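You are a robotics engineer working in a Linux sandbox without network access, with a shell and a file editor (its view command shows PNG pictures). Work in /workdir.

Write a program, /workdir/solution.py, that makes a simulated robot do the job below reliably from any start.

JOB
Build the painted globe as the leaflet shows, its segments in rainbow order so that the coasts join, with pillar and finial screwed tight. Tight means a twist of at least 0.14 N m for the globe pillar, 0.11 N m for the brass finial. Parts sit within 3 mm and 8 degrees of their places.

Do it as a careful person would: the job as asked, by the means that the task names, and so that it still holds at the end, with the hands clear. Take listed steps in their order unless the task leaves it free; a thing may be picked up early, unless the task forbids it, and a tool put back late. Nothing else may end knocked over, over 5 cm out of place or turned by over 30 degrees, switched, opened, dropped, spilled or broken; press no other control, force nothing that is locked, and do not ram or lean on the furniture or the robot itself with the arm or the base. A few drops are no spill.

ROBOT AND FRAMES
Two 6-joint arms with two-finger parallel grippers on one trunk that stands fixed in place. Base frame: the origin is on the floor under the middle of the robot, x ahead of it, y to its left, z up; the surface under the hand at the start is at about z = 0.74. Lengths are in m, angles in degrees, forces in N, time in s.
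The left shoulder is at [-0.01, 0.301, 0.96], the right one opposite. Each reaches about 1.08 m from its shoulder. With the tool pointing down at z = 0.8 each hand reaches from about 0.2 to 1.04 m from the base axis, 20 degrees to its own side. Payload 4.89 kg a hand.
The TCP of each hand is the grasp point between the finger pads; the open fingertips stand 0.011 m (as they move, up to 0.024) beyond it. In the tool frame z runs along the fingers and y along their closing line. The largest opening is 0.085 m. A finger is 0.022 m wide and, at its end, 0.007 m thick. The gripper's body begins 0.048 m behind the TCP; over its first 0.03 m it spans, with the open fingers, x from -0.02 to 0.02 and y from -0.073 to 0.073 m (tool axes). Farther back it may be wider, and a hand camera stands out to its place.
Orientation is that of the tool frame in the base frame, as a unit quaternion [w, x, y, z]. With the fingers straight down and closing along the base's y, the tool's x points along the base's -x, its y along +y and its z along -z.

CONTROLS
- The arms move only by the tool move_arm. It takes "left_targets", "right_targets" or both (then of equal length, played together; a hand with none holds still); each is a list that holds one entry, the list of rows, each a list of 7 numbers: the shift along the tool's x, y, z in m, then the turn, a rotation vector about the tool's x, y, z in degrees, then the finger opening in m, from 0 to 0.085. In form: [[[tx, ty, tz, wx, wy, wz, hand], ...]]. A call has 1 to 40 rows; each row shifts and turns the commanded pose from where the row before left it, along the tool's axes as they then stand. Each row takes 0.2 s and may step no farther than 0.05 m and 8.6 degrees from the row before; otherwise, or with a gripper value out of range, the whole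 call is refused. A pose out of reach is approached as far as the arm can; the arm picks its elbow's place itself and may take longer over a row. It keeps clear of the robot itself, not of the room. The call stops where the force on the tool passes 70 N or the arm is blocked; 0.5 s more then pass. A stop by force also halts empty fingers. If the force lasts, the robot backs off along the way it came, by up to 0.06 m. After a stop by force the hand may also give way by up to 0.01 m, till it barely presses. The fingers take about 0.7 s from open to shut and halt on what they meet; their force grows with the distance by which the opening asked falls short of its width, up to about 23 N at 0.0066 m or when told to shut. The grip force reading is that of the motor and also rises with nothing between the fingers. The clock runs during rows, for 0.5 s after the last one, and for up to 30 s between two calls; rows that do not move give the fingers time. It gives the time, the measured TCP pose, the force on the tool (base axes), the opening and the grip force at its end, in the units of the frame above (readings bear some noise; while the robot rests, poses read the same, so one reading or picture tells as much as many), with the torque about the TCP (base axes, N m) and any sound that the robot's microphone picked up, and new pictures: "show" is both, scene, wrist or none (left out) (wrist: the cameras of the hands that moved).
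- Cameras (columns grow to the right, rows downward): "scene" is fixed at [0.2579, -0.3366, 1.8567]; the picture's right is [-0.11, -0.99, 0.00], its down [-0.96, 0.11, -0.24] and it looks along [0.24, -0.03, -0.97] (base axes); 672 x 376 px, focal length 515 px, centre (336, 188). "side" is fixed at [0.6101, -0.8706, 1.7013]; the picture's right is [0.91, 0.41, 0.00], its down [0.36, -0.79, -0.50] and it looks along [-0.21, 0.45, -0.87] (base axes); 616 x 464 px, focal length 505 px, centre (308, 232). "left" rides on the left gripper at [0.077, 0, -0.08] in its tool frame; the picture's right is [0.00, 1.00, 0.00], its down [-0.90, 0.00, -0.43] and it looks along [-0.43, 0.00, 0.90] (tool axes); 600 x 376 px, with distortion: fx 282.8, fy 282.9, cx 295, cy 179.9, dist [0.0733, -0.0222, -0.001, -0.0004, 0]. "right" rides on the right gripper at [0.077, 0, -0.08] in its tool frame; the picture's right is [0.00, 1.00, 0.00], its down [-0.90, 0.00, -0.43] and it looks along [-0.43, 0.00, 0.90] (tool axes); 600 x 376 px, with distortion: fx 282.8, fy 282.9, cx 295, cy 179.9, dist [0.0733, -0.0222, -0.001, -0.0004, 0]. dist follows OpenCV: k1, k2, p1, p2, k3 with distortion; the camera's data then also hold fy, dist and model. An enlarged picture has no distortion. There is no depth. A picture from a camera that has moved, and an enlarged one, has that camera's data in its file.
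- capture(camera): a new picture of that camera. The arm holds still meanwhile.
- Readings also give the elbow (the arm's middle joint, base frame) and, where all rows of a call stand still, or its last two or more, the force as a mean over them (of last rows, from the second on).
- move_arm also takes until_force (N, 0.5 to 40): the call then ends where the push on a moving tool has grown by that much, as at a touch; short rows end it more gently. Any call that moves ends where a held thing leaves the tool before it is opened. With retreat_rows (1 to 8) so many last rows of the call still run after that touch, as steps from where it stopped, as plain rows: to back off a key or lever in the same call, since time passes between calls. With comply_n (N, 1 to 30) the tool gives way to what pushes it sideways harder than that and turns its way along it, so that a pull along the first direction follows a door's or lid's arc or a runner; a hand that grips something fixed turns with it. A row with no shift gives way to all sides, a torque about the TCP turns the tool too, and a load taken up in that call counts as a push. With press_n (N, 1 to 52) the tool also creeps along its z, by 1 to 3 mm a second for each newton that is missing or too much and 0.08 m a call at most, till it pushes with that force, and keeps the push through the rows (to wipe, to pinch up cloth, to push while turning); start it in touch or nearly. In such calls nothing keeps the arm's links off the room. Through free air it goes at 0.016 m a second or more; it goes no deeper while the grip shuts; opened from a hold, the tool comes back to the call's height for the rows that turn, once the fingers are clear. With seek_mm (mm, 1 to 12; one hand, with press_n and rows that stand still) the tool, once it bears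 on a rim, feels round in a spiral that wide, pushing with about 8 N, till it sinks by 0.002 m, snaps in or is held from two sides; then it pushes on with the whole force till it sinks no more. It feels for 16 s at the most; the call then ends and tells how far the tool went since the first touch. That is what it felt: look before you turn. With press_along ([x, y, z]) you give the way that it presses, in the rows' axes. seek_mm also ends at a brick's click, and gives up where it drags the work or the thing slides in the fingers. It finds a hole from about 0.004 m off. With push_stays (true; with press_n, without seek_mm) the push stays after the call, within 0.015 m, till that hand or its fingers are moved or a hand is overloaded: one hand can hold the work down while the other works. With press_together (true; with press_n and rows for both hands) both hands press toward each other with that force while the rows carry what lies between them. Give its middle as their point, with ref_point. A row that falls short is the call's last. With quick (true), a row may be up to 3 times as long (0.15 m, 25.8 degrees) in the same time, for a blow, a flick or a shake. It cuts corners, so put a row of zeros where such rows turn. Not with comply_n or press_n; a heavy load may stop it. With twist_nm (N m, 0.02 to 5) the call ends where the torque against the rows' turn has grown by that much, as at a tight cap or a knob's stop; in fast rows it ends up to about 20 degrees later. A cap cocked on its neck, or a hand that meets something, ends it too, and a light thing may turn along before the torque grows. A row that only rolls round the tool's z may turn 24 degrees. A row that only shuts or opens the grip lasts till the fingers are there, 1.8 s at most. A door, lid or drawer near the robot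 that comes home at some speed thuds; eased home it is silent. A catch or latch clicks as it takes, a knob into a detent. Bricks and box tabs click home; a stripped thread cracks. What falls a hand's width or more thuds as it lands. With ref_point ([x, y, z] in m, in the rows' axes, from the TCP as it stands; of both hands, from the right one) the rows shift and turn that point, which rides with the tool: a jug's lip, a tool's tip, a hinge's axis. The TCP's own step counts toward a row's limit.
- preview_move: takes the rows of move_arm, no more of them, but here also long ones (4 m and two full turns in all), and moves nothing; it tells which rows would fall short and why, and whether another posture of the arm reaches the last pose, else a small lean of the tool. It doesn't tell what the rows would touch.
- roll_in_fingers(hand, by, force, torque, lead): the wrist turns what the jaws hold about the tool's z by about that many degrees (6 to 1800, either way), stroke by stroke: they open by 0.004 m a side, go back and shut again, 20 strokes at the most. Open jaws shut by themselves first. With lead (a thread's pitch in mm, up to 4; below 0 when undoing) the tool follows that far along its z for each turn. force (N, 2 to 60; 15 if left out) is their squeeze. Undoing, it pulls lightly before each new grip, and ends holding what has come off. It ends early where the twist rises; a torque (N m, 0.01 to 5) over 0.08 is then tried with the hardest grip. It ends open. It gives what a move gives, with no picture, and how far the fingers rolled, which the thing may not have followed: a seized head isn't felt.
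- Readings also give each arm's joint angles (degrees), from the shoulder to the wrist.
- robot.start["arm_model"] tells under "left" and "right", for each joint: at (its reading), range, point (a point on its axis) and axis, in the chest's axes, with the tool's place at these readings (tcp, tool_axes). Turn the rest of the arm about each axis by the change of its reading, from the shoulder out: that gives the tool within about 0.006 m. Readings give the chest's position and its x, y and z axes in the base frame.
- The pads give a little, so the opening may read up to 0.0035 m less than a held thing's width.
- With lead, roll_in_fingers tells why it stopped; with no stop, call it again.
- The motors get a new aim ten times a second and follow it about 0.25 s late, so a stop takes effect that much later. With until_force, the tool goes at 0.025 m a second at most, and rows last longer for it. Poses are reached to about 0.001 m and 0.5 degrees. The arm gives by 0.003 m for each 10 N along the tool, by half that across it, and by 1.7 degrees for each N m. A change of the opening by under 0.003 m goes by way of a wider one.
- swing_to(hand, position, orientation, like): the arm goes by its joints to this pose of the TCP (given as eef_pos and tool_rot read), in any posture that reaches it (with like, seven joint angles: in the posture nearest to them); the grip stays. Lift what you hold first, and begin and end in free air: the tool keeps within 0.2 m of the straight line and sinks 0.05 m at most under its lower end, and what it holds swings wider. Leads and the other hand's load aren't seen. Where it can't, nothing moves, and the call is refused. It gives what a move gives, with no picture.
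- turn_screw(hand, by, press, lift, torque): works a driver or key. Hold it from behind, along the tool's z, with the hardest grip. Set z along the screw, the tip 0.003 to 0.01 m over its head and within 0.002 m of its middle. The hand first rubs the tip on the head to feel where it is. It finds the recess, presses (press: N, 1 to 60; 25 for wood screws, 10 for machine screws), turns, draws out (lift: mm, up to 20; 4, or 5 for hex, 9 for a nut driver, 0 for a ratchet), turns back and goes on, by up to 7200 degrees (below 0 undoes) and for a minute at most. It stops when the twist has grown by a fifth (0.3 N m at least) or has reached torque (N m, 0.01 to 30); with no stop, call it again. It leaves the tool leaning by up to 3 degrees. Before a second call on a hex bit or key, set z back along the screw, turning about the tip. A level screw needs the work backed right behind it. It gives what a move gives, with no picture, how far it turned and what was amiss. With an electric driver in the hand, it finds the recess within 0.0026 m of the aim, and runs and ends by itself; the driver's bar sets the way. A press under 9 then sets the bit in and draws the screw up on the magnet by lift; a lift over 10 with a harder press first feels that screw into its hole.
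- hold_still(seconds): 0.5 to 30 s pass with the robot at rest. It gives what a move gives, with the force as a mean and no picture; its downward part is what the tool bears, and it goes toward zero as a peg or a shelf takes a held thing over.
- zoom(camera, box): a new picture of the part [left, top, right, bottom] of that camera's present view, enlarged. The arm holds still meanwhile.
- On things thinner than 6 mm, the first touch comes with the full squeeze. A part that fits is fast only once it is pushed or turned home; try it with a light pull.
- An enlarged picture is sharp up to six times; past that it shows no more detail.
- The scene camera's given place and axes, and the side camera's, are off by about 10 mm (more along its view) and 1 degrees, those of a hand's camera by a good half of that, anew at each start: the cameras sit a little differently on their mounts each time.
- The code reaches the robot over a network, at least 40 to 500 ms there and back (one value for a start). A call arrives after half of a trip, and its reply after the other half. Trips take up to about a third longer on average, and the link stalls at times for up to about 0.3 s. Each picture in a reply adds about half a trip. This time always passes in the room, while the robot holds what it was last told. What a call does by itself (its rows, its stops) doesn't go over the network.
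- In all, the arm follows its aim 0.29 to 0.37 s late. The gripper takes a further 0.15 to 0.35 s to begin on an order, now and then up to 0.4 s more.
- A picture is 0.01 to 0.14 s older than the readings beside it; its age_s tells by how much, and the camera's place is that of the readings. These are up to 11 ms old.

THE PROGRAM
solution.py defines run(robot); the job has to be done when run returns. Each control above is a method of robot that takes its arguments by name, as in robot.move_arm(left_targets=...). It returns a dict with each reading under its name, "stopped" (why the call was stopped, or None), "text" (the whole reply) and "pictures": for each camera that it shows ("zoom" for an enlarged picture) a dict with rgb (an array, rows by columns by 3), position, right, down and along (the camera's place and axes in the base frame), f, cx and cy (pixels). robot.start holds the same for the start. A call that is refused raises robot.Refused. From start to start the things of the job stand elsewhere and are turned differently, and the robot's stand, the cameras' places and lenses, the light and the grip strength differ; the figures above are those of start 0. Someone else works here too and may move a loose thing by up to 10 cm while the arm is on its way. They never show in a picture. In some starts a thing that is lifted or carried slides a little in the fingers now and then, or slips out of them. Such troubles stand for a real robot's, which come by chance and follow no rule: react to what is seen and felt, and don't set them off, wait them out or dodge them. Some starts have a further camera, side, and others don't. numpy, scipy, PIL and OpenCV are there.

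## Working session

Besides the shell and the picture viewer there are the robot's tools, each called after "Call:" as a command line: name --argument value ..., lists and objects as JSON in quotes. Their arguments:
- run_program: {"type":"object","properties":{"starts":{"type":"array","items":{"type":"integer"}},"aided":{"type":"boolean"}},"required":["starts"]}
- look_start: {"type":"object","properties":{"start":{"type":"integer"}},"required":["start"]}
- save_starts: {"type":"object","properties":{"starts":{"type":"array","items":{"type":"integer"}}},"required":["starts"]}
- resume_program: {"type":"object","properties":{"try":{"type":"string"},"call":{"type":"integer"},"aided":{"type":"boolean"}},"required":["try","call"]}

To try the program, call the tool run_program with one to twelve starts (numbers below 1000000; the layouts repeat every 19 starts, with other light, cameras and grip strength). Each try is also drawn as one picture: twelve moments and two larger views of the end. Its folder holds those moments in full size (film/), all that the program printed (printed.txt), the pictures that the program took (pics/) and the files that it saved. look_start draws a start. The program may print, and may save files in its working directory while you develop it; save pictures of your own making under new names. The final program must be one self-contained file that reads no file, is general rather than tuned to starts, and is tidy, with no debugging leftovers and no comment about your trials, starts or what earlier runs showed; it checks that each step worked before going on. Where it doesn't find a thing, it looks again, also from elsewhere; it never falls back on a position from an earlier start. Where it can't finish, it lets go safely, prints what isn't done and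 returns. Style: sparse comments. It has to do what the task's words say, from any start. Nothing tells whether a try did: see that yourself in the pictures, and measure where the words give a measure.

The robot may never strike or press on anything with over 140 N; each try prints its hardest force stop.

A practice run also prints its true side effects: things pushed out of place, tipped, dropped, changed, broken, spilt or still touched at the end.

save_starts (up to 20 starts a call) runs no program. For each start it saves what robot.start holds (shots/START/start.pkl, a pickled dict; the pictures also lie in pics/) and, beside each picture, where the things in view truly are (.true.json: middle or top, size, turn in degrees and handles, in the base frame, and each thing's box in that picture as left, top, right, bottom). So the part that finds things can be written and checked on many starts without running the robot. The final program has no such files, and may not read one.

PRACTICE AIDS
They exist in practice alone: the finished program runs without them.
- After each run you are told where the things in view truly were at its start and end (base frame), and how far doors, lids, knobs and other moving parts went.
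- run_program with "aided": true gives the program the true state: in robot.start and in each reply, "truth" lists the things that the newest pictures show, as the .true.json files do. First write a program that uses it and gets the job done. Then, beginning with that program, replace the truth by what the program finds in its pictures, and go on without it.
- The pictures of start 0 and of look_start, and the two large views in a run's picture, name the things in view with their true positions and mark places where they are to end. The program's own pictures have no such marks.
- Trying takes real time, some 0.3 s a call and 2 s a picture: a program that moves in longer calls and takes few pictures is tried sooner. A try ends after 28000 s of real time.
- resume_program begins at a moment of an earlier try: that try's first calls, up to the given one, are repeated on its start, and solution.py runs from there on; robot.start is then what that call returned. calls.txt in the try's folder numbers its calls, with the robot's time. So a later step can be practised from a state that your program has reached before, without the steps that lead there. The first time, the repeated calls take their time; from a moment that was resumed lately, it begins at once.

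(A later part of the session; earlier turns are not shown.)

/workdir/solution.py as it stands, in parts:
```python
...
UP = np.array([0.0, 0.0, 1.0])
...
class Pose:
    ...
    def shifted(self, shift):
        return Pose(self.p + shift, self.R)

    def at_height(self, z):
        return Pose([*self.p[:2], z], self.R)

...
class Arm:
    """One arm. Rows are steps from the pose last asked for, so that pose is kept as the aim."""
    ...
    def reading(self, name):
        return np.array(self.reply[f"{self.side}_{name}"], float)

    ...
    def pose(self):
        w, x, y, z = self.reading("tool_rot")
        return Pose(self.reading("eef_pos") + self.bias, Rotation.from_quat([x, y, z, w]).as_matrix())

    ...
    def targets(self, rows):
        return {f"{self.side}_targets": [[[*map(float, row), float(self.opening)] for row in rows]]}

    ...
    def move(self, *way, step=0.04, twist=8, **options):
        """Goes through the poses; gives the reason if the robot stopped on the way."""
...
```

```bash
cd /workdir; cut -c1-260 runs/015_start2/log.txt | head -90; echo; grep -v '^\[[0-9]* [0-9]*s\]   [a-z]* \[' runs/015_start42/log.txt | cut -c1-220 | head -20
```

```text
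[40 58s] survey 18 1565 [-3.46 -2.64 13.5 ] [ 0.14  0.25 -0.  ] [(array([ 0.67, -0.29]), 0, np.float64(0.217)), (array([0.69, 0.29]), 0, np.float64(0.202))]
[40 58s]   north [([0.405, -0.381, 0.739], 0, 0.92)]
[40 58s]   red [([0.545, 0.111, 0.739], 0, 0.83)]
[40 58s]   orange [([0.558, -0.514, 0.748], 1, 0.72), ([0.561, -0.484, 0.752], 21, 0.33)]
[40 58s]   yellow [([0.484, -0.659, 0.74], 1, 0.73)]
[40 58s]   green [([0.426, 0.123, 0.739], 1, 0.83)]
[40 58s]   teal [([0.59, -0.212, 0.739], 1, 0.77)]
[40 58s]   blue [([0.553, -0.111, 0.739], 1, 0.78)]
[40 58s]   purple [([0.794, -0.031, 0.739], 1, 0.79)]
[40 58s]   pink [([0.64, -0.591, 0.739], 1, 0.75)]
[40 58s]   south [([0.405, -0.116, 0.739], 0, 0.88), ([0.405, -0.12, 0.746], 14, 0.51)]
[40 58s]   pillar [([0.508, -0.394, 0.738], 0, 0.73), ([0.512, 0.319, 0.748], 69, 0.19)]
[40 58s]   finial [([0.402, -0.27, 0.739], 1, 0.51), ([0.405, -0.263, 0.754], 125, 0.43)]
[43 86s] no route [ 0.28 -0.41  1.05]
[46 90s]   choose finial [([0.403, -0.27, 0.739], 1, 0.67), ([0.403, -0.27, 0.739], 0, 0.68), ([0.397, -0.275, 0.746], 76, 0.38)]
[55 104s] globe [ 0.11 -0.51 -0.93] 0.0 0.84 [ 495.71 -250.45  738.94] 0.0
[64 113s] locate pillar 3 0.71 [ 508.27 -394.43  739.19] 0.1
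      vs truth [-1.7 -0.4 -0.8] yaw 0.0 tilt 0.1 0 [0.74, 0.94]
[67 117s] hover pillar [0.26 0.8  0.02] 0.2 lean 0 contact 0.036000000000000004 0.022
Looking again: pillar has been moved
[104 169s] survey 18 2481 [-3.54 -2.82 14.69] [0.19 0.24 0.02] [(array([ 0.67, -0.3 ]), 1, np.float64(0.221)), (array([0.69, 0.29]), 0, np.float64(0.218))]
[104 169s]   north [([0.405, -0.381, 0.739], 0, 0.91)]
[104 169s]   red [([0.545, 0.111, 0.739], 0, 0.8)]
[104 169s]   orange [([0.558, -0.514, 0.748], 1, 0.75)]
[104 169s]   yellow [([0.484, -0.66, 0.74], 1, 0.74)]
[104 169s]   green [([0.426, 0.123, 0.739], 0, 0.84)]
[104 169s]   teal [([0.59, -0.212, 0.739], 1, 0.8)]
[104 169s]   blue [([0.553, -0.111, 0.739], 1, 0.8)]
[104 169s]   purple [([0.795, -0.031, 0.738], 1, 0.8)]
[104 169s]   pink [([0.64, -0.591, 0.739], 0, 0.75)]
[104 169s]   south [([0.405, -0.116, 0.739], 0, 0.88)]
[104 169s]   pillar [([0.508, -0.394, 0.738], 0, 0.73)]
[104 169s]   finial [([0.402, -0.27, 0.739], 1, 0.51), ([0.402, -0.27, 0.738], 1, 0.49)]
[107 179s] no route [ 0.28 -0.41  1.05]
[110 186s]   choose finial [([0.402, -0.27, 0.739], 1, 0.63), ([0.402, -0.27, 0.739], 0, 0.63), ([0.395, -0.273, 0.743], 67, 0.37)]
[119 196s] globe [ 0.13 -0.02 -0.24] 0.0 0.76 [ 495.59 -250.15  739.51] 0.0
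[128 207s] locate pillar 3 0.72 [ 507.49 -393.76  738.72] 0.1
      vs truth [-1.4  0.2 -1.3] yaw 0.0 tilt 0.1 0 [0.74, 0.94]
[131 210s] hover pillar [0.57 0.07 0.  ] 0.9 lean 0 contact 0.036000000000000004 0.022
[133 215s] grip 0.0081 [0.3 0.2 0.6] [ 0.9  -0.58 -0.27]
[137 220s] in hand pillar [0.15 0.17 0.6 ] [-0.09 -0.22 -0.15] 0.91 (0, 0)
      vs truth [-0.2  0.4 -2.2] yaw -0.0 tilt 0.1 0 [0.793, 0.993]
[138 220s] line up [0.25 0.27 0.  ] 0.0 0.99
[140 224s] sink 0 4.5 [-0.6  0.8  0.4] False
[142 226s] thread pillar 2.8 0.97 0.9 [ 1.39 -0.83]
      vs truth [-1.3  0.4 -2.7] yaw 0.0 tilt 0.0 0 [0.767, 0.967]
[146 235s]   stroke None 161.9 [-0.02  0.03  0.06] [-3.4 -2.2  3.9] 0.0076
[148 237s] thread pillar 2.9 0.98 0.85 [-0.08  0.48]
      vs truth [-0.8 -0.1 -1.6] yaw 0.0 tilt 0.0 0 [0.766, 0.966]
[152 248s]   stroke None 161.3 [ 0.08 -0.11  0.02] [2.1 2.1 1.5] 0.0078
[154 249s] thread pillar 1.8 0.99 0.88 [-1.2  -1.07]
      vs truth [-0.8 -0.5 -1.7] yaw 0.0 tilt 0.0 0 [0.765, 0.965]
[158 260s]   stroke None 162.2 [0.01 0.03 0.01] [2.5 1.9 2.2] 0.0083
[160 261s] thread pillar 0.7 0.98 0.89 [-0.47 -0.55]
      vs truth [-0.8 -0.1 -1.8] yaw -0.0 tilt 0.0 0 [0.764, 0.964]
[164 273s]   stroke None 162.3 [-0.02  0.05  0.05] [-1.3  0.2  2.6] 0.0077
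[166 274s] thread pillar -0.3 0.99 0.9 [ 0.85 -0.75]
      vs truth [-0.6 -0.1 -1.8] yaw -0.0 tilt 0.0 0 [0.763, 0.963]
[170 284s]   stroke stopped in row 10 (right hand): the torque grew by the amount asked; the commanded pose is now the measured one -18.9 [0.01 0.03 0.06] [0.2 1.1 0. ] 0.008
[172 285s] thread pillar -1.2 1.0 0.93 [-0.34 -0.2 ]
      vs truth [-1.2  0.1 -1.7] yaw 0.0 tilt 0.0 0 [0.762, 0.963]
[184 303s] globe [ 0.42 -0.41 -0.13] 0.0 0.86 [ 498.23 -249.28  739.37] 0.0
[193 322s] tighten ('stopped in row 12 (right hand): the torque grew by the amount asked; the commanded pose is now the measured one', array([ 0.  ,  0.01, -0.19]), array([  0.11,   0.07, -11.69])) -0.18147956170091945 0.0356 120 [0.4 1.3 0. ]
[204 338s] globe [-0.34 -0.13  0.07] 0.0 0.86 [ 497.89 -249.41  739.44] 0.0
[213 355s] tighten ('stopped in row 5 (right hand): the torque grew by the amount asked; the commanded pose is now the measured one', array([-0.02, -0.01, -0.04]), array([-0.17, -0.03, -4.18])) -0.017674506959720282 0.0345 120 [0.4 0.  0.6]
[224 369s] globe [0.68 0.13 0.09] 0.0 0.87 [ 498.57 -249.28  739.54] 0.0
[233 384s] tighten ('stopped in row 3 (right hand): the torque grew by the amount asked; the commanded pose is now the measured one', array([-0.02, -0.04, -0.19]), array([ 0.07, -0.15, -1.18])) -0.19441761758240783 0.0343 120 [ 0.7  0.1 -0.3]
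[244 398s] globe [-0.74 -0.08 -0.02] 0.0 0.85 [ 497.83 -249.36  739.52] 0.0
[253 414s] tighten ('stopped in row 4 (right hand): the torque grew by the amount asked; the commanded pose is now the measured one', array([ 0.01, -0.02, -0.07]), array([-0.12,  0.13, -2.7 ])) -0.08577060563169589 0.0346 120 [ 0.7  0.3 -0.5]
Looking again: the pillar does not get tight
[292 478s] survey 18 2285 [-4.06 -2.43 13.05] [ 0.12  0.31 -0.03] [(array([ 0.67, -0.29]), 1, np.float64(0.219)), (array([0.68, 0.3 ]), 0, np.float64(0.211))]
[292 478s]   north [([0.405, -0.381, 0.739], 0, 0.9)]
[292 478s]   red [([0.545, 0.111, 0.739], 0, 0.82)]
[292 478s]   orange [([0.558, -0.515, 0.748], 1, 0.76)]
[292 478s]   yellow [([0.484, -0.66, 0.74], 1, 0.73)]
[292 478s]   green [([0.426, 0.123, 0.739], 1, 0.83)]
[292 478s]   teal [([0.59, -0.212, 0.739], 1, 0.76)]
[292 478s]   blue [([0.552, -0.111, 0.739], 1, 0.79)]
[292 478s]   purple [([0.794, -0.031, 0.739], 1, 0.78)]
[292 478s]   pink [([0.64, -0.591, 0.739], 0, 0.74)]
[292 478s]   south [([0.405, -0.116, 0.739], 0, 0.88)]
[292 478s]   pillar [([0.497, -0.249, 0.76], 0, 0.71)]
[292 478s]   finial [([0.402, -0.27, 0.739], 1, 0.46), ([0.402, -0.27, 0.739], 1, 0.46)]
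[295 486s] no route [ 0.28 -0.41  1.05]
[298 489s]   choose finial [([0.403, -0.27, 0.739], 0, 0.69), ([0.403, -0.27, 0.739], 0, 0.68), ([0.397, -0.275, 0.746], 78, 0.34)]
[305 494s] no route [0.15 0.42 1.05]
[308 498s]   choose finial [([0.395, 0.341, 0.751], 87, 0.1), ([0.401, 0.356, 0.747], 70, 0.09)]
[317 515s] globe [ 0.12  0.25 -0.62] 0.0 0.76 [ 497.21 -248.78  739.4 ] 0.0
[326 524s] locate pillar 3 0.08 [ 483.19 -204.98  773.06] 94.5
      vs truth [-77.4 -34.4 -96.8] yaw 0.0 tilt 94.5 0 [0.762, 0.963]

[40 70s] survey 18 1134 [-2.92  1.27  1.92] [ 0.9  -0.16 -0.16] [(array([ 0.72, -0.26]), 15, np.float64(0.219)), (array([0.69, 0.31]), 0, np.float64(0.214))]
[49 108s]   choose finial [([0.398, -0.59, 0.739], 1, 0.74), ([0.398, -0.59, 0.739], 0, 0.75), ([0.408, -0.586, 0.749], 99, 0.33)]
[58 124s] globe [ 0.32 -0.14 -0.91] 0.0 0.86 [ 496.13 -251.09  739.35] 0.0
[64 133s] no route [ 0.36 -0.39  1.06]
[64 133s] locate pillar 2 0.78 [ 389.57 -219.92  738.28] 0.5
      vs truth [-2.1 -0.3 -1.7] yaw 0.0 tilt 0.5 0 [0.74, 0.94]
[67 138s] hover pillar [ 0.88 -0.03  0.09] 0.28 lean 0 contact 0.036000000000000004 0.022
Looking again: pillar has been moved
[104 201s] survey 18 1423 [-2.84  1.75  0.96] [ 0.9  -0.19 -0.15] [(array([ 0.72, -0.26]), 15, np.float64(0.212)), (array([0.69, 0.3 ]), 0, np.float64(0.199))]
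[113 220s]   choose finial [([0.398, -0.59, 0.739], 1, 0.71), ([0.398, -0.59, 0.739], 1, 0.72), ([0.402, -0.583, 0.748], 99, 0.33)]
[122 236s] globe [ 0.4  -0.03 -0.54] 0.0 0.84 [ 496.18 -251.03  739.56] 0.0
[128 245s] no route [ 0.36 -0.39  1.06]
[128 245s] locate pillar 2 0.78 [ 390.71 -219.65  738.8 ] 0.2
      vs truth [-1.5 -0.4 -1.2] yaw 0.0 tilt 0.2 0 [0.74, 0.94]
[131 250s] hover pillar [0.74 0.22 0.09] 0.29 lean 0 contact 0.036000000000000004 0.022
Looking again: pillar has been moved
[168 316s] survey 18 1288 [-2.29  1.51  1.36] [ 0.89 -0.23 -0.14] [(array([ 0.73, -0.3 ]), 15, np.float64(0.219)), (array([0.68, 0.3 ]), 0, np.float64(0.21))]
[177 338s]   choose finial [([0.398, -0.59, 0.739], 1, 0.66), ([0.398, -0.59, 0.739], 1, 0.67), ([0.398, -0.59, 0.739], 0, 0.65)]
[186 353s] globe [-0.08  0.11 -0.7 ] 0.0 0.83 [ 495.8  -250.8   739.44] 0.0
[195 367s] locate pillar 3 0.78 [ 391.36 -218.81  738.8 ] 0.1
```

```bash
cd /workdir; grep -n -i -E "tight|collar|twist|torque" runs/00[5-9]_start2/printed.txt runs/011_start2/printed.txt | cut -c1-330 | head -50; grep -v '^\[[0-9]* [0-9]*s\]   [a-z]* \[' runs/015_start11/log.txt | cut -c1-250 | head -48; cat src/x1.py
```

```text
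runs/007_start2/printed.txt:9:left_wrist_torque: [-0.01, 0.02, 0.0]
runs/007_start2/printed.txt:18:right_wrist_torque: [0.05, -0.01, 0.01]
runs/009_start2/printed.txt:18:turn t 78.8 p [ 498.5 -251.4  931.5] j7 41.6 F [1.5, -0.8, -0.7] T [0.1, -0.04, 0.03] w 0.0081 gf 24.7 stopped in row 12 (right hand): the torque grew by the amount asked; the commanded pose is now the measured one
runs/009_start2/printed.txt:22:tight t 105.7 p [ 497.2 -260.2  807.2] j7 -66.6 F [-0.3, -2.0, 0.4] T [0.0, -0.02, 0.25] w 0.0346 gf 24.7 
runs/011_start2/printed.txt:43:left_wrist_torque: [0.03, 0.02, 0.01]
runs/011_start2/printed.txt:52:right_wrist_torque: [0.02, 0.0, 0.0]
runs/011_start2/printed.txt:60:['stopped', 'text', 'clock', 'left_eef_pos', 'left_tool_rot', 'left_contact_force', 'left_mean force', 'left_wrist_torque', 'left_gripper_width', 'left_finger_force', 'left_joint angles', 'left_elbow', 'right_eef_pos', 'right_tool_rot', 'right_contact_force', 'right_mean force', 'right_wrist_torque
runs/011_start2/printed.txt:61:['stopped', 'text', 'clock', 'left_eef_pos', 'left_tool_rot', 'left_contact_force', 'left_mean force', 'left_wrist_torque', 'left_gripper_width', 'left_finger_force', 'left_joint angles', 'left_elbow', 'right_eef_pos', 'right_tool_rot', 'right_contact_force', 'right_mean force', 'right_wrist_torque
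[40 73s] survey 18 1292 [-2.26  4.66  3.07] [-0.07 -0.12 -0.6 ] [(array([ 0.66, -0.24]), -6, np.float64(0.223)), (array([0.64, 0.32]), 0, np.float64(0.219))]
[49 111s]   choose finial [([0.564, -0.331, 0.737], 0, 0.71), ([0.564, -0.331, 0.737], 0, 0.71), ([0.575, -0.326, 0.747], 96, 0.28)]
[58 126s] globe [ 0.06 -0.54 -0.33] 0.0 0.78 [ 454.28 -263.09  737.9 ] 0.0
[67 139s] locate pillar 3 0.77 [ 441.91 -130.61  737.41] 0.1
      vs truth [ 0.1  0.4 -2.6] yaw 0.0 tilt 0.1 0 [0.74, 0.94]
[70 144s] hover pillar [0.46 0.22 0.03] 0.88 lean 0 contact 0.036000000000000004 0.022
[72 149s] grip 0.0078 [-0.3 -0.5  0.2] [-0.81 -1.51  1.12]
[76 155s] in hand pillar [-0.07 -0.11  1.14] [-0.06 -0.9   0.03] 0.93 (0, 0)
      vs truth [-0.8 -0.  -2.8] yaw 0.0 tilt 0.9 0 [0.794, 0.994]
[77 155s] line up [0.13 0.3  0.  ] 0.0 0.96
[80 162s] sink 0 9.8 [-0.3  0.2  1.1] True
[90 178s] thread pillar 4.9 0.99 0.94 [1.46 0.11]
      vs truth [ 0.1  1.1 -2.2] yaw 0.0 tilt 0.0 0 [0.767, 0.967]
[94 189s]   stroke None 161.7 [-0.02 -0.04  0.02] [-1.4 -0.9  0.7] 0.0077
[96 191s] thread pillar 4.2 0.97 0.93 [ 1.64 -0.32]
      vs truth [ 0.6  1.  -1.9] yaw -0.0 tilt 0.0 0 [0.766, 0.966]
[100 202s]   stroke None 162.0 [-0.01  0.    0.02] [0.9 0.  0.6] 0.0082
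[102 204s] thread pillar 2.9 0.97 0.93 [0.83 0.43]
      vs truth [ 0.6  0.9 -2.2] yaw 0.0 tilt 0.0 0 [0.765, 0.965]
[106 216s]   stroke None 162.1 [0.03 0.04 0.  ] [1.5 2.  0.9] 0.0079
[108 218s] thread pillar 2.0 0.96 0.91 [-1.01 -0.69]
      vs truth [ 1.1  0.5 -2.1] yaw 0.0 tilt 0.0 0 [0.764, 0.964]
[112 231s]   stroke None 162.2 [0.04 0.01 0.02] [-0.3  0.   2.2] 0.0074
[114 232s] thread pillar 0.9 0.97 0.92 [0.01 0.  ]
      vs truth [ 0.3  0.3 -2.2] yaw -0.0 tilt 0.0 0 [0.763, 0.963]
[118 243s]   stroke stopped in row 10 (right hand): the torque grew by the amount asked; the commanded pose is now the measured one -19.5 [0.02 0.04 0.  ] [-1.  -0.6  1.2] 0.0078
[120 245s] thread pillar -0.0 0.99 0.93 [1.38 0.48]
      vs truth [ 0.3  1.  -2.1] yaw 0.0 tilt 0.0 0 [0.762, 0.963]
[132 265s] globe [ 0.62 -0.   -0.13] 0.0 0.92 [ 452.96 -265.92  737.77] 0.0
[142 293s] tighten ('stopped in row 9 (right hand): the torque grew by the amount asked; the commanded pose is now the measured one', array([ 0.  ,  0.01, -0.13]), array([-0.11,  0.06, -8.86])) -0.13421852271163603 0.0355 120 [0.3 0.4 0. ]
[153 316s] globe [-0.21  0.66  0.31] 0.0 0.79 [ 452.74 -265.26  738.07] 0.0
[162 335s] tighten ('stopped in row 3 (right hand): the torque grew by the amount asked; the commanded pose is now the measured one', array([ 0.02,  0.02, -0.23]), array([-0.18,  0.25, -0.71])) -0.19715705657878782 0.0344 120 [ 0.2  0.7 -0.2]
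[173 359s] globe [ 0.27 -0.1  -0.48] 0.0 0.76 [ 453.01 -265.36  737.59] 0.0
[182 378s] tighten ('stopped in row 3 (right hand): the torque grew by the amount asked; the commanded pose is now the measured one', array([-0.01, -0.01, -0.2 ]), array([ 0.04,  0.02, -1.98])) -0.14772048617217903 0.0341 120 [-0.2 -0.4  0.2]
[193 402s] globe [-0.4   0.71  0.37] 0.0 0.76 [ 452.6  -264.66  737.96] 0.0
[202 421s] tighten ('stopped in row 4 (right hand): the torque grew by the amount asked; the commanded pose is now the measured one', array([ 0.02, -0.02, -0.26]), array([-0.2 , -0.1 , -1.65])) -0.2143656604724975 0.0345 120 [ 0.3  0.3 -0.4]
Looking again: the pillar does not get tight
[241 492s] survey 18 1698 [-2.37  5.49  1.01] [-0.12 -0.07 -0.65] [(array([ 0.66, -0.26]), -6, np.float64(0.221)), (array([0.63, 0.29]), -1, np.float64(0.198))]
[250 512s]   choose finial [([0.564, -0.331, 0.738], 0, 0.7), ([0.564, -0.331, 0.738], 0, 0.7), ([0.558, -0.326, 0.743], 79, 0.32)]
[259 526s] globe [ 0.02 -0.42 -0.81] 0.0 0.87 [ 452.46 -265.61  737.91] 0.0
[268 539s] locate pillar 3 0.09 [ 433.88 -263.79  747.31] 63.3
      vs truth [-56.5  83.3 -69.8] yaw -0.0 tilt 63.3 0 [0.762, 0.963]
Looking again: pillar is not where it was
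[305 605s] survey 18 1604 [-2.33  5.31  1.08] [-0.12 -0.09 -0.61] [(array([ 0.66, -0.25]), -5, np.float64(0.22)), (array([0.64, 0.29]), 0, np.float64(0.195))]
[314 624s]   choose finial [([0.564, -0.332, 0.738], 0, 0.73), ([0.564, -0.332, 0.738], 0, 0.72), ([0.564, -0.332, 0.738], 0, 0.72)]
[323 639s] globe [-0.1  -0.37 -0.73] 0.0 0.84 [ 452.29 -265.55  737.65] 0.0
[332 652s] locate pillar 3 0.09 [ 460.17 -237.31  733.31] 2.3
      vs truth [  3.8  30.7 -28.8] yaw -0.0 tilt 2.3 0 [0.762, 0.963]
def wrap(a): return (a+180)%360-180
def run(robot):
    T={t['name']:t for t in robot.start['truth']}
    l=A(robot,'left'); a=A(robot,'right')
    l.go(([0.45,0.45,1.1],None))
    def travel(xy,z,yaw,**kw):
        y0=a.yaw(); p0=a.p; p1=np.r_[xy,z]
        a.go(*[(p0+(p1-p0)*k/3,down(y0+(yaw-y0)*k/3)) for k in(1,2,3)],**kw)
    def zoom(P,half):
        pic=robot.capture(camera='right')['pictures']['right']; u,v=proj(pic,P)
        robot.zoom(camera='right',box=[int(u-half),int(v-half),int(u+half),int(v+half)])
    c=np.array(T['globe pillar']['centre'][:2]); f=np.array(T['weighted globe foot']['centre'][:2])
    a.w=0.04
    travel(c,1.02,0); a.go((np.r_[c,0.905],None),step=0.02); a.grip(0)
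    a.dz(0.05,step=0.02); travel(f,0.955,160,step=0.02); a.dz(-0.01); zoom(np.r_[f,0.78],80)
    a.dz(-0.02,step=0.002,until_force=6); a.st('touch'); a.truth('pillar')
    for k in range(7):
        a.send([[0,0,0.00125*20/360,0,0,20]]*16,twist_nm=0.05); a.st('turn')
        stop=a.last['stopped']
        a.grip(0.02); t=a.truth('pillar','foot')
        if stop: break
        a.send([[0,0,0,0,0,-20]]*16); a.grip(0)
    f=np.array(t['globe pillar']['centre'][:2])
    a.grip(0.06); a.dz(0.12); travel(f,a.p[2],90)
    R=down(90,-50)
    g=np.r_[f,0.801]-R[:,2]*0.010
    a.go((g-R[:,2]*0.1+[0,0,0.18],R),(g-R[:,2]*0.07,R)); a.go((g,R),step=0.01,until_force=8)
    a.grip(0,3); a.st('grip'); c=np.r_[f,0]
    a.go(*[(c+Rz(-k*1.5)@(a.p-c),Rz(-k*1.5)@a.R) for k in range(1,27)],twist_nm=0.2); a.st('tight'); a.truth('pillar','foot')
    a.grip(0.06); a.go((a.p-a.R[:,2]*0.07,None)); a.dz(0.2); a.go((None,down(90)))
    f=np.array(a.truth('pillar','foot')['globe pillar']['centre'][:2])
    c=np.array(T['south cap']['centre'][:2]); a.w=0.04
    travel(c,1.05,0); a.go((np.r_[c,0.845],None),step=0.02); a.grip(0)
    a.dz(0.25,step=0.03); travel(f,1.095,0,step=0.03); a.dz(-0.02); zoom(np.r_[f,0.96],130)
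    a.dz(-0.175,step=0.005,until_force=6); a.st('south'); a.truth('south','pillar'); a.grip(0.04); a.dz(0.12)
    t=a.truth('south','pillar')['south cap']; f=np.array(t['centre'][:2]); y0=t['yaw']
    for k,n in enumerate('red orange yellow green teal blue purple pink'.split()):
        s=T[n+' globe segment']; c=np.array(s['centre'])+Rz(s['yaw'])@[-0.012,0,0]
        side=-90
        if abs(wrap(s['yaw']+side))>145 or abs(wrap(y0+45*k+side))>165: side=90
        a.w=0.03
        travel(c[:2],1.06,wrap(s['yaw']+side)); a.go((c+[0,0,0.035+0.024+0.03],None)); a.dz(-0.026,step=0.005); a.grip(0); a.st(n)
        a.dz(0.02,step=0.005); a.go((np.r_[c[:2],1.055],None),step=0.03)
        e=Rz(y0+45*k)[:2,0]
        travel(c[:2],1.1,wrap(y0+45*k+side),step=0.03); travel(f+e*0.031,1.1,wrap(y0+45*k+side),step=0.03)
        zt=0.828+0.085+0.028
        a.go((np.r_[f+e*0.031,zt+0.11],None),step=0.02); zoom(np.r_[f,0.92],110)
        a.go((np.r_[f+e*0.031,zt+0.014],None),step=0.005,until_force=5); a.st('low')
        a.go((np.r_[f+e*0.028,zt+0.014],None)); zoom(np.r_[f+e*0.02,0.88],130); a.truth(n,'south')
        a.dz(-0.018,step=0.002,until_force=6); a.st('in'); a.truth(n)
        a.grip(0.016); a.st('open'); a.dz(0.07,step=0.015); t=a.truth(n,'south')['south cap']; y0=t['yaw']; f=np.array(t['centre'][:2])
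        a.go((np.r_[a.p[:2],1.06],None))
    c=np.array(T['north cap']['centre'][:2]); a.w=0.04
    travel(c,1.05,0); a.go((np.r_[c,0.795],None),step=0.02); a.grip(0)
    a.dz(0.25,step=0.03); travel(f,1.045,0,step=0.03); a.dz(-0.02); zoom(np.r_[f,0.96],150)
    a.dz(-0.065,step=0.005,until_force=6); a.st('north'); a.truth('north','pillar'); a.grip(0.04); a.dz(0.08)
    a.truth('north')
    c=np.array(T['brass finial']['centre'][:2]); a.w=0.04
    travel(c,1.05,90); a.go((np.r_[c,0.768],None),step=0.02,until_force=6); a.st('finial'); a.grip(0)
```

```bash
cd /workdir; ls runs/015_start42/pics | head -50 | tr '\n' ' '; sed -n 60,70p runs/015_start42/calls.txt; cat tools/mont.py; cat runs/015_start2/printed.txt | tail -20; ls runs/015_start2
```

```text
000_left.json 000_left.png 000_right.json 000_right.png 000_scene.json 000_scene.png 000_side.json 000_side.png 001_zoom.json 001_zoom.png 003_zoom.json 003_zoom.png 007_zoom.json 007_zoom.png 010_zoom.json 010_zoom.png 012_zoom.json 012_zoom.png 015_zoom.json 015_zoom.png 017_zoom.json 017_zoom.png 020_zoom.json 020_zoom.png 022_zoom.json 022_zoom.png 025_zoom.json 025_zoom.png 027_zoom.json 027_zoom.png 030_zoom.json 030_zoom.png 032_zoom.json 032_zoom.png 035_zoom.json 035_zoom.png 038_zoom.json 038_zoom.png 040_zoom.json 040_zoom.png 043_zoom.json 043_zoom.png 045_zoom.json 045_zoom.png 048_zoom.json 048_zoom.png 050_zoom.json 050_zoom.png 054_zoom.json 054_zoom.png 60 127.9 s move_arm
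61 128.2 s zoom
62 128.7 s preview_move
63 132.6 s move_arm
64 133.0 s zoom
65 133.7 s preview_move
66 137.6 s move_arm
67 137.9 s zoom
68 140.6 s move_arm
69 144.2 s move_arm
70 144.6 s zoom
import sys,cv2,numpy as np,glob,os
out=sys.argv[1]; cols=int(sys.argv[2]); sc=float(sys.argv[3]); fs=sys.argv[4:]
ims=[cv2.imread(f) for f in fs]
H=max(i.shape[0] for i in ims); W=max(i.shape[1] for i in ims)
o=[]
for f,i in zip(fs,ims):
    c=np.zeros((H,W,3),np.uint8); c[:i.shape[0],:i.shape[1]]=i
    c=cv2.resize(c,None,fx=sc,fy=sc,interpolation=cv2.INTER_AREA if sc<1 else cv2.INTER_CUBIC)
    cv2.putText(c,os.path.basename(f)[:-4],(3,12),0,0.4,(0,255,0),1); o.append(c)
while len(o)%cols: o.append(o[0]*0)
cv2.imwrite(out,np.vstack([np.hstack(o[i:i+cols]) for i in range(0,len(o),cols)]))
Looking again: pillar has been moved
Looking again: the pillar does not get tight
Looking again: pillar is not where it was
Not done: pillar, south, red, orange, yellow, green, teal, blue, purple, pink, north, finial

calls.txt
film
film.png
log.txt
pics
printed.txt
solution.py
```

```bash
cd /workdir; grep -A4 'sink 0' runs/015_start11/log.txt; sed -n 78,92p runs/015_start11/calls.txt; cat tools/sub.py; sed -n 1,60p runs/011_start2/printed.txt | cut -c1-400 | head -40
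```

```text
[80 162s] sink 0 9.8 [-0.3  0.2  1.1] True
[82 165s]   on [0.   0.27 0.  ] 9.6 [-0.1  1.3 -0.6] True
[84 169s]   on [-0.01  0.23 -0.  ] 9.9 [-0.6  0.6  1.5] True
[86 173s]   on [-0.12  0.23  0.  ] 9.4 [-0.6  0.4 -0.4] True
[88 176s]   on [-0.06  0.19 -0.  ] 6.5 [-0.8  0.8  0.3] False
78 157.6 s move_arm
79 159.8 s move_arm
80 161.9 s move_arm
81 163.4 s move_arm
82 165.4 s move_arm
83 166.9 s move_arm
84 169.0 s move_arm
85 170.6 s move_arm
86 172.6 s move_arm
87 174.2 s move_arm
88 176.1 s move_arm
89 177.7 s move_arm
90 178.1 s zoom
91 179.7 s move_arm
92 182.4 s move_arm
def sub(f,*pairs):
    s=open(f).read()
    for a,b in pairs:
        assert a in s,a
        s=s.replace(a,b)
    open(f,'w').write(s)
{'stopped': None, 'text': 'every row is in reach', 'every row is in reach': '', 'pictures': {}}
{'stopped': None, 'text': 'right hand would fall short: row 2 (row 2: joint 3 at its end (1 is at the shoulder); short by 0.397 m and 0.0 degrees; no clear posture reaches the last pose from here)', 'right hand would fall short': 'row 2 (row 2: joint 3 at its end (1 is at the shoulder); short by 0.397 m and 0.0 degrees; no clear posture reaches the last pose from here)', 'pictures': {}}
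{'stopped': None, 'text': 'right hand would fall short: row 1 (row 1: the arm would meet the other arm; short by 0.133 m and 0.0 degrees; no clear posture reaches the last pose from here; it does with the tool turned by [15.0, 0.0, 0.0] degrees about the base axes)', 'right hand would fall short': 'row 1 (row 1: the arm would meet the other arm; short by 0.133 m and 0.0 degrees; no clear posture r
{'stopped': None, 'text': 'right hand would fall short: row 2 (row 2: joint 6 at its end (1 is at the shoulder); short by 0.001 m and 47.0 degrees; another posture of the arm reaches the last pose)', 'right hand would fall short': 'row 2 (row 2: joint 6 at its end (1 is at the shoulder); short by 0.001 m and 47.0 degrees; another posture of the arm reaches the last pose)', 'pictures': {}}
long 2.3 [ 0.9  1.5 -0.4] [-0.47 -0.05 -0.12] [0.1, 0.4, 0.9]
still 3.2 [ 0.7  1.2 -0.4] [-0.18 -0.19 -0.23] [-0.6, 0.5, -0.4]
still 4.1 [ 0.7  1.2 -0.4] [-0.18 -0.19 -0.23] [0.2, -0.5, 0.2]
down4 5.9 [-0.   0.4 -0.7] [-0.18 -0.19 -0.23] [-0.6, -0.1, -0.4]
down4 7.6 [-0.2  0.6 -0. ] [-0.18 -0.19 -0.23] [-0.4, 0.0, 0.3]
down4 9.3 [ 0.2 -0.2 -0.3] [-0.18 -0.19 -0.23] [-1.1, 0.6, -0.1]
down4 11.0 [ 0.3 -0.1  0.6] [-0.18 -0.19 -0.23] [0.2, -0.3, 0.9]
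down4 12.8 [-0.3 -0.6 -0.5] [-0.18 -0.19 -0.23] [0.0, 0.2, 0.0]
x+.5 13.7 [-0.6 -0.5 -0.5] [-0.18 -0.19 -0.23] [0.4, -0.9, -0.8]
x+.5 14.6 [-0.7  0.1 -0.3] [-0.18 -0.19 -0.23] [-0.1, -0.2, 0.3]
x+.5 15.5 [ 0.5 -0.3 -0.5] [-0.18 -0.19 -0.23] [0.1, 0.0, -0.4]
x+.5 16.5 [-0.  -0.4 -0.5] [-0.18 -0.19 -0.23] [-0.3, -0.4, -0.3]
y+.5 17.4 [-0.   0.7 -0.6] [-0.18 -0.19 -0.23] [0.3, 0.0, -0.5]
y+.5 18.3 [-0.   0.1 -0.6] [-0.18 -0.19 -0.23] [-0.1, 1.2, -0.7]
y+.5 19.2 [-0.4  0.4 -0.5] [-0.18 -0.19 -0.23] [-0.6, -1.4, 0.8]
y+.5 20.2 [-0.4 -0.2 -0.5] [-0.18 -0.19 -0.23] [0.0, 0.7, 0.1]
y-.5 21.1 [-0.4  0.4 -0.5] [-0.18 -0.19 -0.23] [0.2, 0.5, -0.6]
y-.5 22.0 [ 0.2 -0.  -0.5] [-0.18 -0.19 -0.23] [0.3, -0.2, 0.1]
y-.5 22.9 [-0.7  0.1 -0.6] [-0.18 -0.19 -0.23] [-0.8, -0.6, -0.2]
long 26.5 [-1.1 -1.  -0.1] [-0.06  0.32 -0.05] [0.6, -0.5, -0.3]
side 29.2 [-0.3  0.7 -0.6] [-0.06  0.32 -0.05] [0.8, 0.4, -0.3]
down6 30.7 [-0.  -0.  -0.2] [ 0.04  0.25 -0.05] [1.1, 0.3, 0.5]
down6 32.2 [-0.4  0.7  0.3] [ 0.04  0.25 -0.05] [-0.3, 0.8, 0.4]
down6 33.8 [-1.   0.3  0.2] [ 0.04  0.25 -0.05] [0.4, -0.7, 0.2]
up6 35.3 [-0.4  0.9 -0. ] [ 0.04  0.25 -0.05] [0.3, -0.4, 0.7]
up6 36.8 [-1.   0.3 -0.3] [ 0.04  0.25 -0.05] [0.2, -0.4, -0.5]
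up6 38.3 [-0.  -0.1 -0.5] [ 0.04  0.25 -0.05] [0.0, 0.1, 0.6]
rx.3 39.3 [-0.  -0.2 -0.4] [-0.26  0.25 -0.05] [0.8, -0.2, 0.9]
rx.3 40.2 [-0.4  0.6 -0.4] [-0.32 -0.2  -0.05] [0.0, 0.4, -0.5]
rx.3 41.1 [-0.4  0.5 -0.4] [-0.17  0.05 -0.05] [0.3, -0.2, 0.0]
rz.3 42.0 [-0.4  0.5 -0.4] [-0.17  0.05 -0.35] [-0.5, -1.8, 0.0]
rz.3 43.0 [-0.4  0.5 -0.4] [-0.17  0.04 -0.08] [0.5, 0.0, 0.4]
rz.3 43.9 [-0.4  0.5 -0.4] [-0.17  0.04  0.13] [-0.2, -0.2, 0.6]
clock: 45.2
left_eef_pos: [0.3832, -0.0614, 1.0833]
left_tool_rot: [-0.001, 0.0, 1.0, 0.001]
```

```bash
cd /workdir; cat > /tmp/x3.py <<'E'

def run(robot):
    np.set_printoptions(suppress=True, precision=2)
    a = Arm(robot, 'right'); a.opening = 0.0
    home = Pose([0.3, -0.33, 0.9], a.aim.R)
    a.move(a.aim.at_height(1.06), home.at_height(1.06), home)
    for k in range(5):
        a.move(home); p = a.pose.p; t = a.reply['clock']
        a.reply = robot.move_arm(**a.targets([[0] * 6] * (k + 1)), press_n=3)
        print(k + 1, (p - home.p) * 1000, (a.pose.p - p) * 1000, round(a.reply['clock'] - t, 1), a.reply['stopped']); a.aim = a.aim.shifted(a.pose.p - p)
    print(a.reply['text'][:300])
    for f, n in ((2, 10), (3, 10), (5, 10), (3, 5), (3, 20)):
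        a.move(home.at_height(0.776)); p = a.pose.p; t = a.reply['clock']
        a.reply = robot.move_arm(**a.targets([[0] * 6] * n), press_n=f, press_along=list(-UP @ a.aim.R))
        print(f, n, (p - home.at_height(.776).p) * 1000, (a.pose.p - p) * 1000, a.pose.p[2].round(4), a.reading('contact_force'), round(a.reply['clock'] - t, 1), a.reply['stopped']); a.aim = a.aim.shifted(a.pose.p - p)
        p = a.pose.p; a.reply = robot.move_arm(**a.targets([[0] * 6] * 3)); print('   ', (a.pose.p - p) * 1000, a.reading('contact_force'))
    a.move(home)
E
cat src/[a-h]_*.py /tmp/x3.py > solution.py
```

```text
(no output)
```

Call:
run_program --starts '[41]' --aided true

```text
start 41: the program ran to its end; ended at 36 s after 28 calls; force stops 0; side effects: none; picture: runs/016_start41/film.png
truly, at the start (base frame, m): weighted globe foot middle [0.589, -0.358, 0.757], turned 93.0 degrees; south cap middle [0.555, -0.198, 0.793], turned -97.0 degrees; red globe segment middle [0.434, -0.247, 0.79], turned 24.0 degrees; orange globe segment middle [0.648, -0.526, 0.799], turned 144.0 degrees; yellow globe segment middle [0.456, -0.657, 0.771], turned -73.0 degrees; green globe segment middle [0.444, -0.153, 0.79], turned -78.0 degrees; teal globe segment middle [0.537, -0.666, 0.79], turned 155.0 degrees; blue globe segment middle [0.411, 0.071, 0.79], turned 90.0 degrees; purple globe segment middle [0.686, -0.075, 0.799], turned 85.0 degrees; pink globe segment middle [0.54, -0.53, 0.799], turned -93.0 degrees; north cap middle [0.422, -0.421, 0.761], turned -90.0 degrees; globe pillar middle [0.559, 0.074, 0.84], turned 172.0 degrees; brass finial middle [0.724, -0.275, 0.754], turned -124.0 degrees; drying board middle [0.559, -0.547, 0.749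], turned -89.0 degrees; drying board middle [0.547, -0.05, 0.749], turned -90.0 degrees; black spacer middle [0.477, 0.13, 0.744], turned -180.0 degrees
truly, at the end (base frame, m): weighted globe foot middle [0.589, -0.358, 0.757], turned 93.0 degrees; south cap middle [0.555, -0.198, 0.793], turned -97.0 degrees; red globe segment middle [0.434, -0.247, 0.79], turned 24.0 degrees; orange globe segment middle [0.648, -0.526, 0.799], turned 144.0 degrees; yellow globe segment middle [0.456, -0.657, 0.771], turned -73.0 degrees; green globe segment middle [0.444, -0.153, 0.79], turned -78.0 degrees; teal globe segment middle [0.537, -0.666, 0.79], turned 155.0 degrees; blue globe segment middle [0.411, 0.071, 0.79], turned 90.0 degrees; purple globe segment middle [0.686, -0.075, 0.799], turned 85.0 degrees; pink globe segment middle [0.54, -0.53, 0.799], turned -93.0 degrees; north cap middle [0.422, -0.421, 0.761], turned -90.0 degrees; globe pillar middle [0.559, 0.074, 0.84], turned 172.0 degrees; brass finial middle [0.724, -0.275, 0.754], turned -124.0 degrees; drying board middle [0.559, -0.547, 0.749], turned -89.0 degrees; drying board middle [0.547, -0.05, 0.749], turned -90.0 degrees; black spacer middle [0.477, 0.13, 0.744], turned -180.0 degrees
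1 [ 0.11 -0.52  0.1 ] [-0.1 -0.1 -0.7] 1.0 None
2 [ 0.01 -0.62 -0.6 ] [-0.1  1.2 -1.1] 1.2 None
3 [ 0.11 -1.42 -0.5 ] [-0.2  0.1 -3.3] 1.4 None
4 [ 0.11 -0.92  0.2 ] [ 0.  -0.3 -4.4] 1.7 None
5 [ 0.31 -0.12  0.  ] [ 0.  -0.1 -4.4] 1.8 None
clock: 16.0
left_eef_pos: [0.3813, -0.0731, 1.0876]
left_tool_rot: [0.0, 0.0, 1.0, 0.0]
left_contact_force: [-0.5, -0.7, -0.1]
left_mean force: [-0.07, -0.01, -0.24]
left_wrist_torque: [-0.01, -0.01, 0.03]
left_gripper_width: 0.0852
left_finger_force: 0.1
left_joint angles: [43.7, 11.3, 0.0, 85.6, 9
2 10 [-0.39 -0.52 41.8 ] [-0.2  0.4 -2.6] 0.8152 [-0.6  0.5  0.8] 1.9 None
    [0. 0. 0.] [0.4 0.2 1.1]
3 10 [-0.59 -0.12 39.2 ] [ 0.1 -0.3 -1.1] 0.8141 [-0.5 -0.8 -0.1] 1.1 None
    [0. 0. 0.] [-0.1  0.5 -0.3]
5 10 [-0.49 -0.42 38.1 ] [0. 0. 0.] 0.8141 [ 0.7 -0.9  0.6] 1.1 None
    [0. 0. 0.] [0.5 0.4 0.1]
3 5 [-0.49 -0.42 38.1 ] [0. 0. 0.] 0.8141 [-0.7 -0.1  0.6] 1.0 None
    [0. 0. 0.] [1.  0.7 0.1]
3 20 [-0.49 -0.42 38.1 ] [0. 0. 0.] 0.8141 [-0.9  0.5  0.1] 1.1 None
    [0. 0. 0.] [-0.9  0.2 -0.3]
```

```bash
cd /workdir; sed -i 's/\[0.3, -0.33, 0.9\]/[0.69, -0.40, 0.9]/; s/    print(a.reply\[.text.\]\[:300\])//; s/(k + 1)), press_n=3/(3 * k + 3)), press_n=3/' /tmp/x3.py; cat src/[a-h]_*.py /tmp/x3.py > solution.py
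```

```text
(no output)
```

Call:
run_program --starts '[41]' --aided true

```text
start 41: the program ran to its end; ended at 52 s after 28 calls; force stops 0; side effects: none; picture: runs/017_start41/film.png
truly, at the start (base frame, m): weighted globe foot middle [0.589, -0.358, 0.757], turned 93.0 degrees; south cap middle [0.555, -0.198, 0.793], turned -97.0 degrees; red globe segment middle [0.434, -0.247, 0.79], turned 24.0 degrees; orange globe segment middle [0.648, -0.526, 0.799], turned 144.0 degrees; yellow globe segment middle [0.456, -0.657, 0.771], turned -73.0 degrees; green globe segment middle [0.444, -0.153, 0.79], turned -78.0 degrees; teal globe segment middle [0.537, -0.666, 0.79], turned 155.0 degrees; blue globe segment middle [0.411, 0.071, 0.79], turned 90.0 degrees; purple globe segment middle [0.686, -0.075, 0.799], turned 85.0 degrees; pink globe segment middle [0.54, -0.53, 0.799], turned -93.0 degrees; north cap middle [0.422, -0.421, 0.761], turned -90.0 degrees; globe pillar middle [0.559, 0.074, 0.84], turned 172.0 degrees; brass finial middle [0.724, -0.275, 0.754], turned -124.0 degrees; drying board middle [0.559, -0.547, 0.749], turned -89.0 degrees; drying board middle [0.547, -0.05, 0.749], turned -90.0 degrees; black spacer middle [0.477, 0.13, 0.744], turned -180.0 degrees
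truly, at the end (base frame, m): weighted globe foot middle [0.589, -0.358, 0.757], turned 93.0 degrees; south cap middle [0.555, -0.198, 0.793], turned -97.0 degrees; red globe segment middle [0.434, -0.247, 0.79], turned 24.0 degrees; orange globe segment middle [0.648, -0.526, 0.799], turned 144.0 degrees; yellow globe segment middle [0.456, -0.657, 0.771], turned -73.0 degrees; green globe segment middle [0.444, -0.153, 0.79], turned -78.0 degrees; teal globe segment middle [0.537, -0.666, 0.79], turned 155.0 degrees; blue globe segment middle [0.411, 0.071, 0.79], turned 90.0 degrees; purple globe segment middle [0.686, -0.075, 0.799], turned 85.0 degrees; pink globe segment middle [0.54, -0.53, 0.799], turned -93.0 degrees; north cap middle [0.422, -0.421, 0.761], turned -90.0 degrees; globe pillar middle [0.559, 0.074, 0.84], turned 172.0 degrees; brass finial middle [0.724, -0.275, 0.754], turned -124.0 degrees; leaflet middle [0.878, -0.265, 0.873], turned -89.0 degrees; drying board middle [0.559, -0.547, 0.749], turned -89.0 degrees; drying board middle [0.547, -0.05, 0.749], turned -90.0 degrees
1 [-0.69 -0.12  0.2 ] [-0.2  0.2 -3.8] 1.4 None
2 [ 0.11 -0.22  0.8 ] [-0.2  0.2 -7.5] 2.0 None
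3 [-0.19 -0.02  0.3 ] [ -0.2  -0.6 -10.3] 2.6 None
4 [0.51 0.38 0.1 ] [  0.2  -0.1 -13.8] 3.2 None
5 [-0.49  0.58 -0.5 ] [  0.4   0.  -17.1] 3.8 None
2 10 [-0.79  0.48 -0.9 ] [-0.4  0.1 -7.5] 0.7676 [-0.1  1.2  0.2] 2.9 None
    [0. 0. 0.] [0.4 0.2 1.1]
3 10 [-0.09  0.58 -0.7 ] [ -0.1   0.1 -11.3] 0.764 [-0.1  0.4 -0.4] 2.8 None
    [0. 0. 0.] [-0.4  0.6 -0.3]
5 10 [-0.19 -0.12 -0.8 ] [ -0.1   0.4 -11.5] 0.7637 [-1.6  0.   4.4] 2.9 None
    [0. 0. 0.] [-1.  -0.6  4.6]
3 5 [-0.59  0.48 -2.5 ] [ 0.  -0.2 -5.9] 0.7676 [ 0.3  0.2 -0.1] 1.8 None
    [ 0.   0.  -0.1] [-0.2 -0.4 -0.4]
3 20 [-0.49  0.38 -2.1 ] [  0.1  -0.1 -10.3] 0.7636 [-0.6 -0.6  2.8] 4.9 None
    [0. 0. 0.] [-1.1 -0.3  2.3]
```

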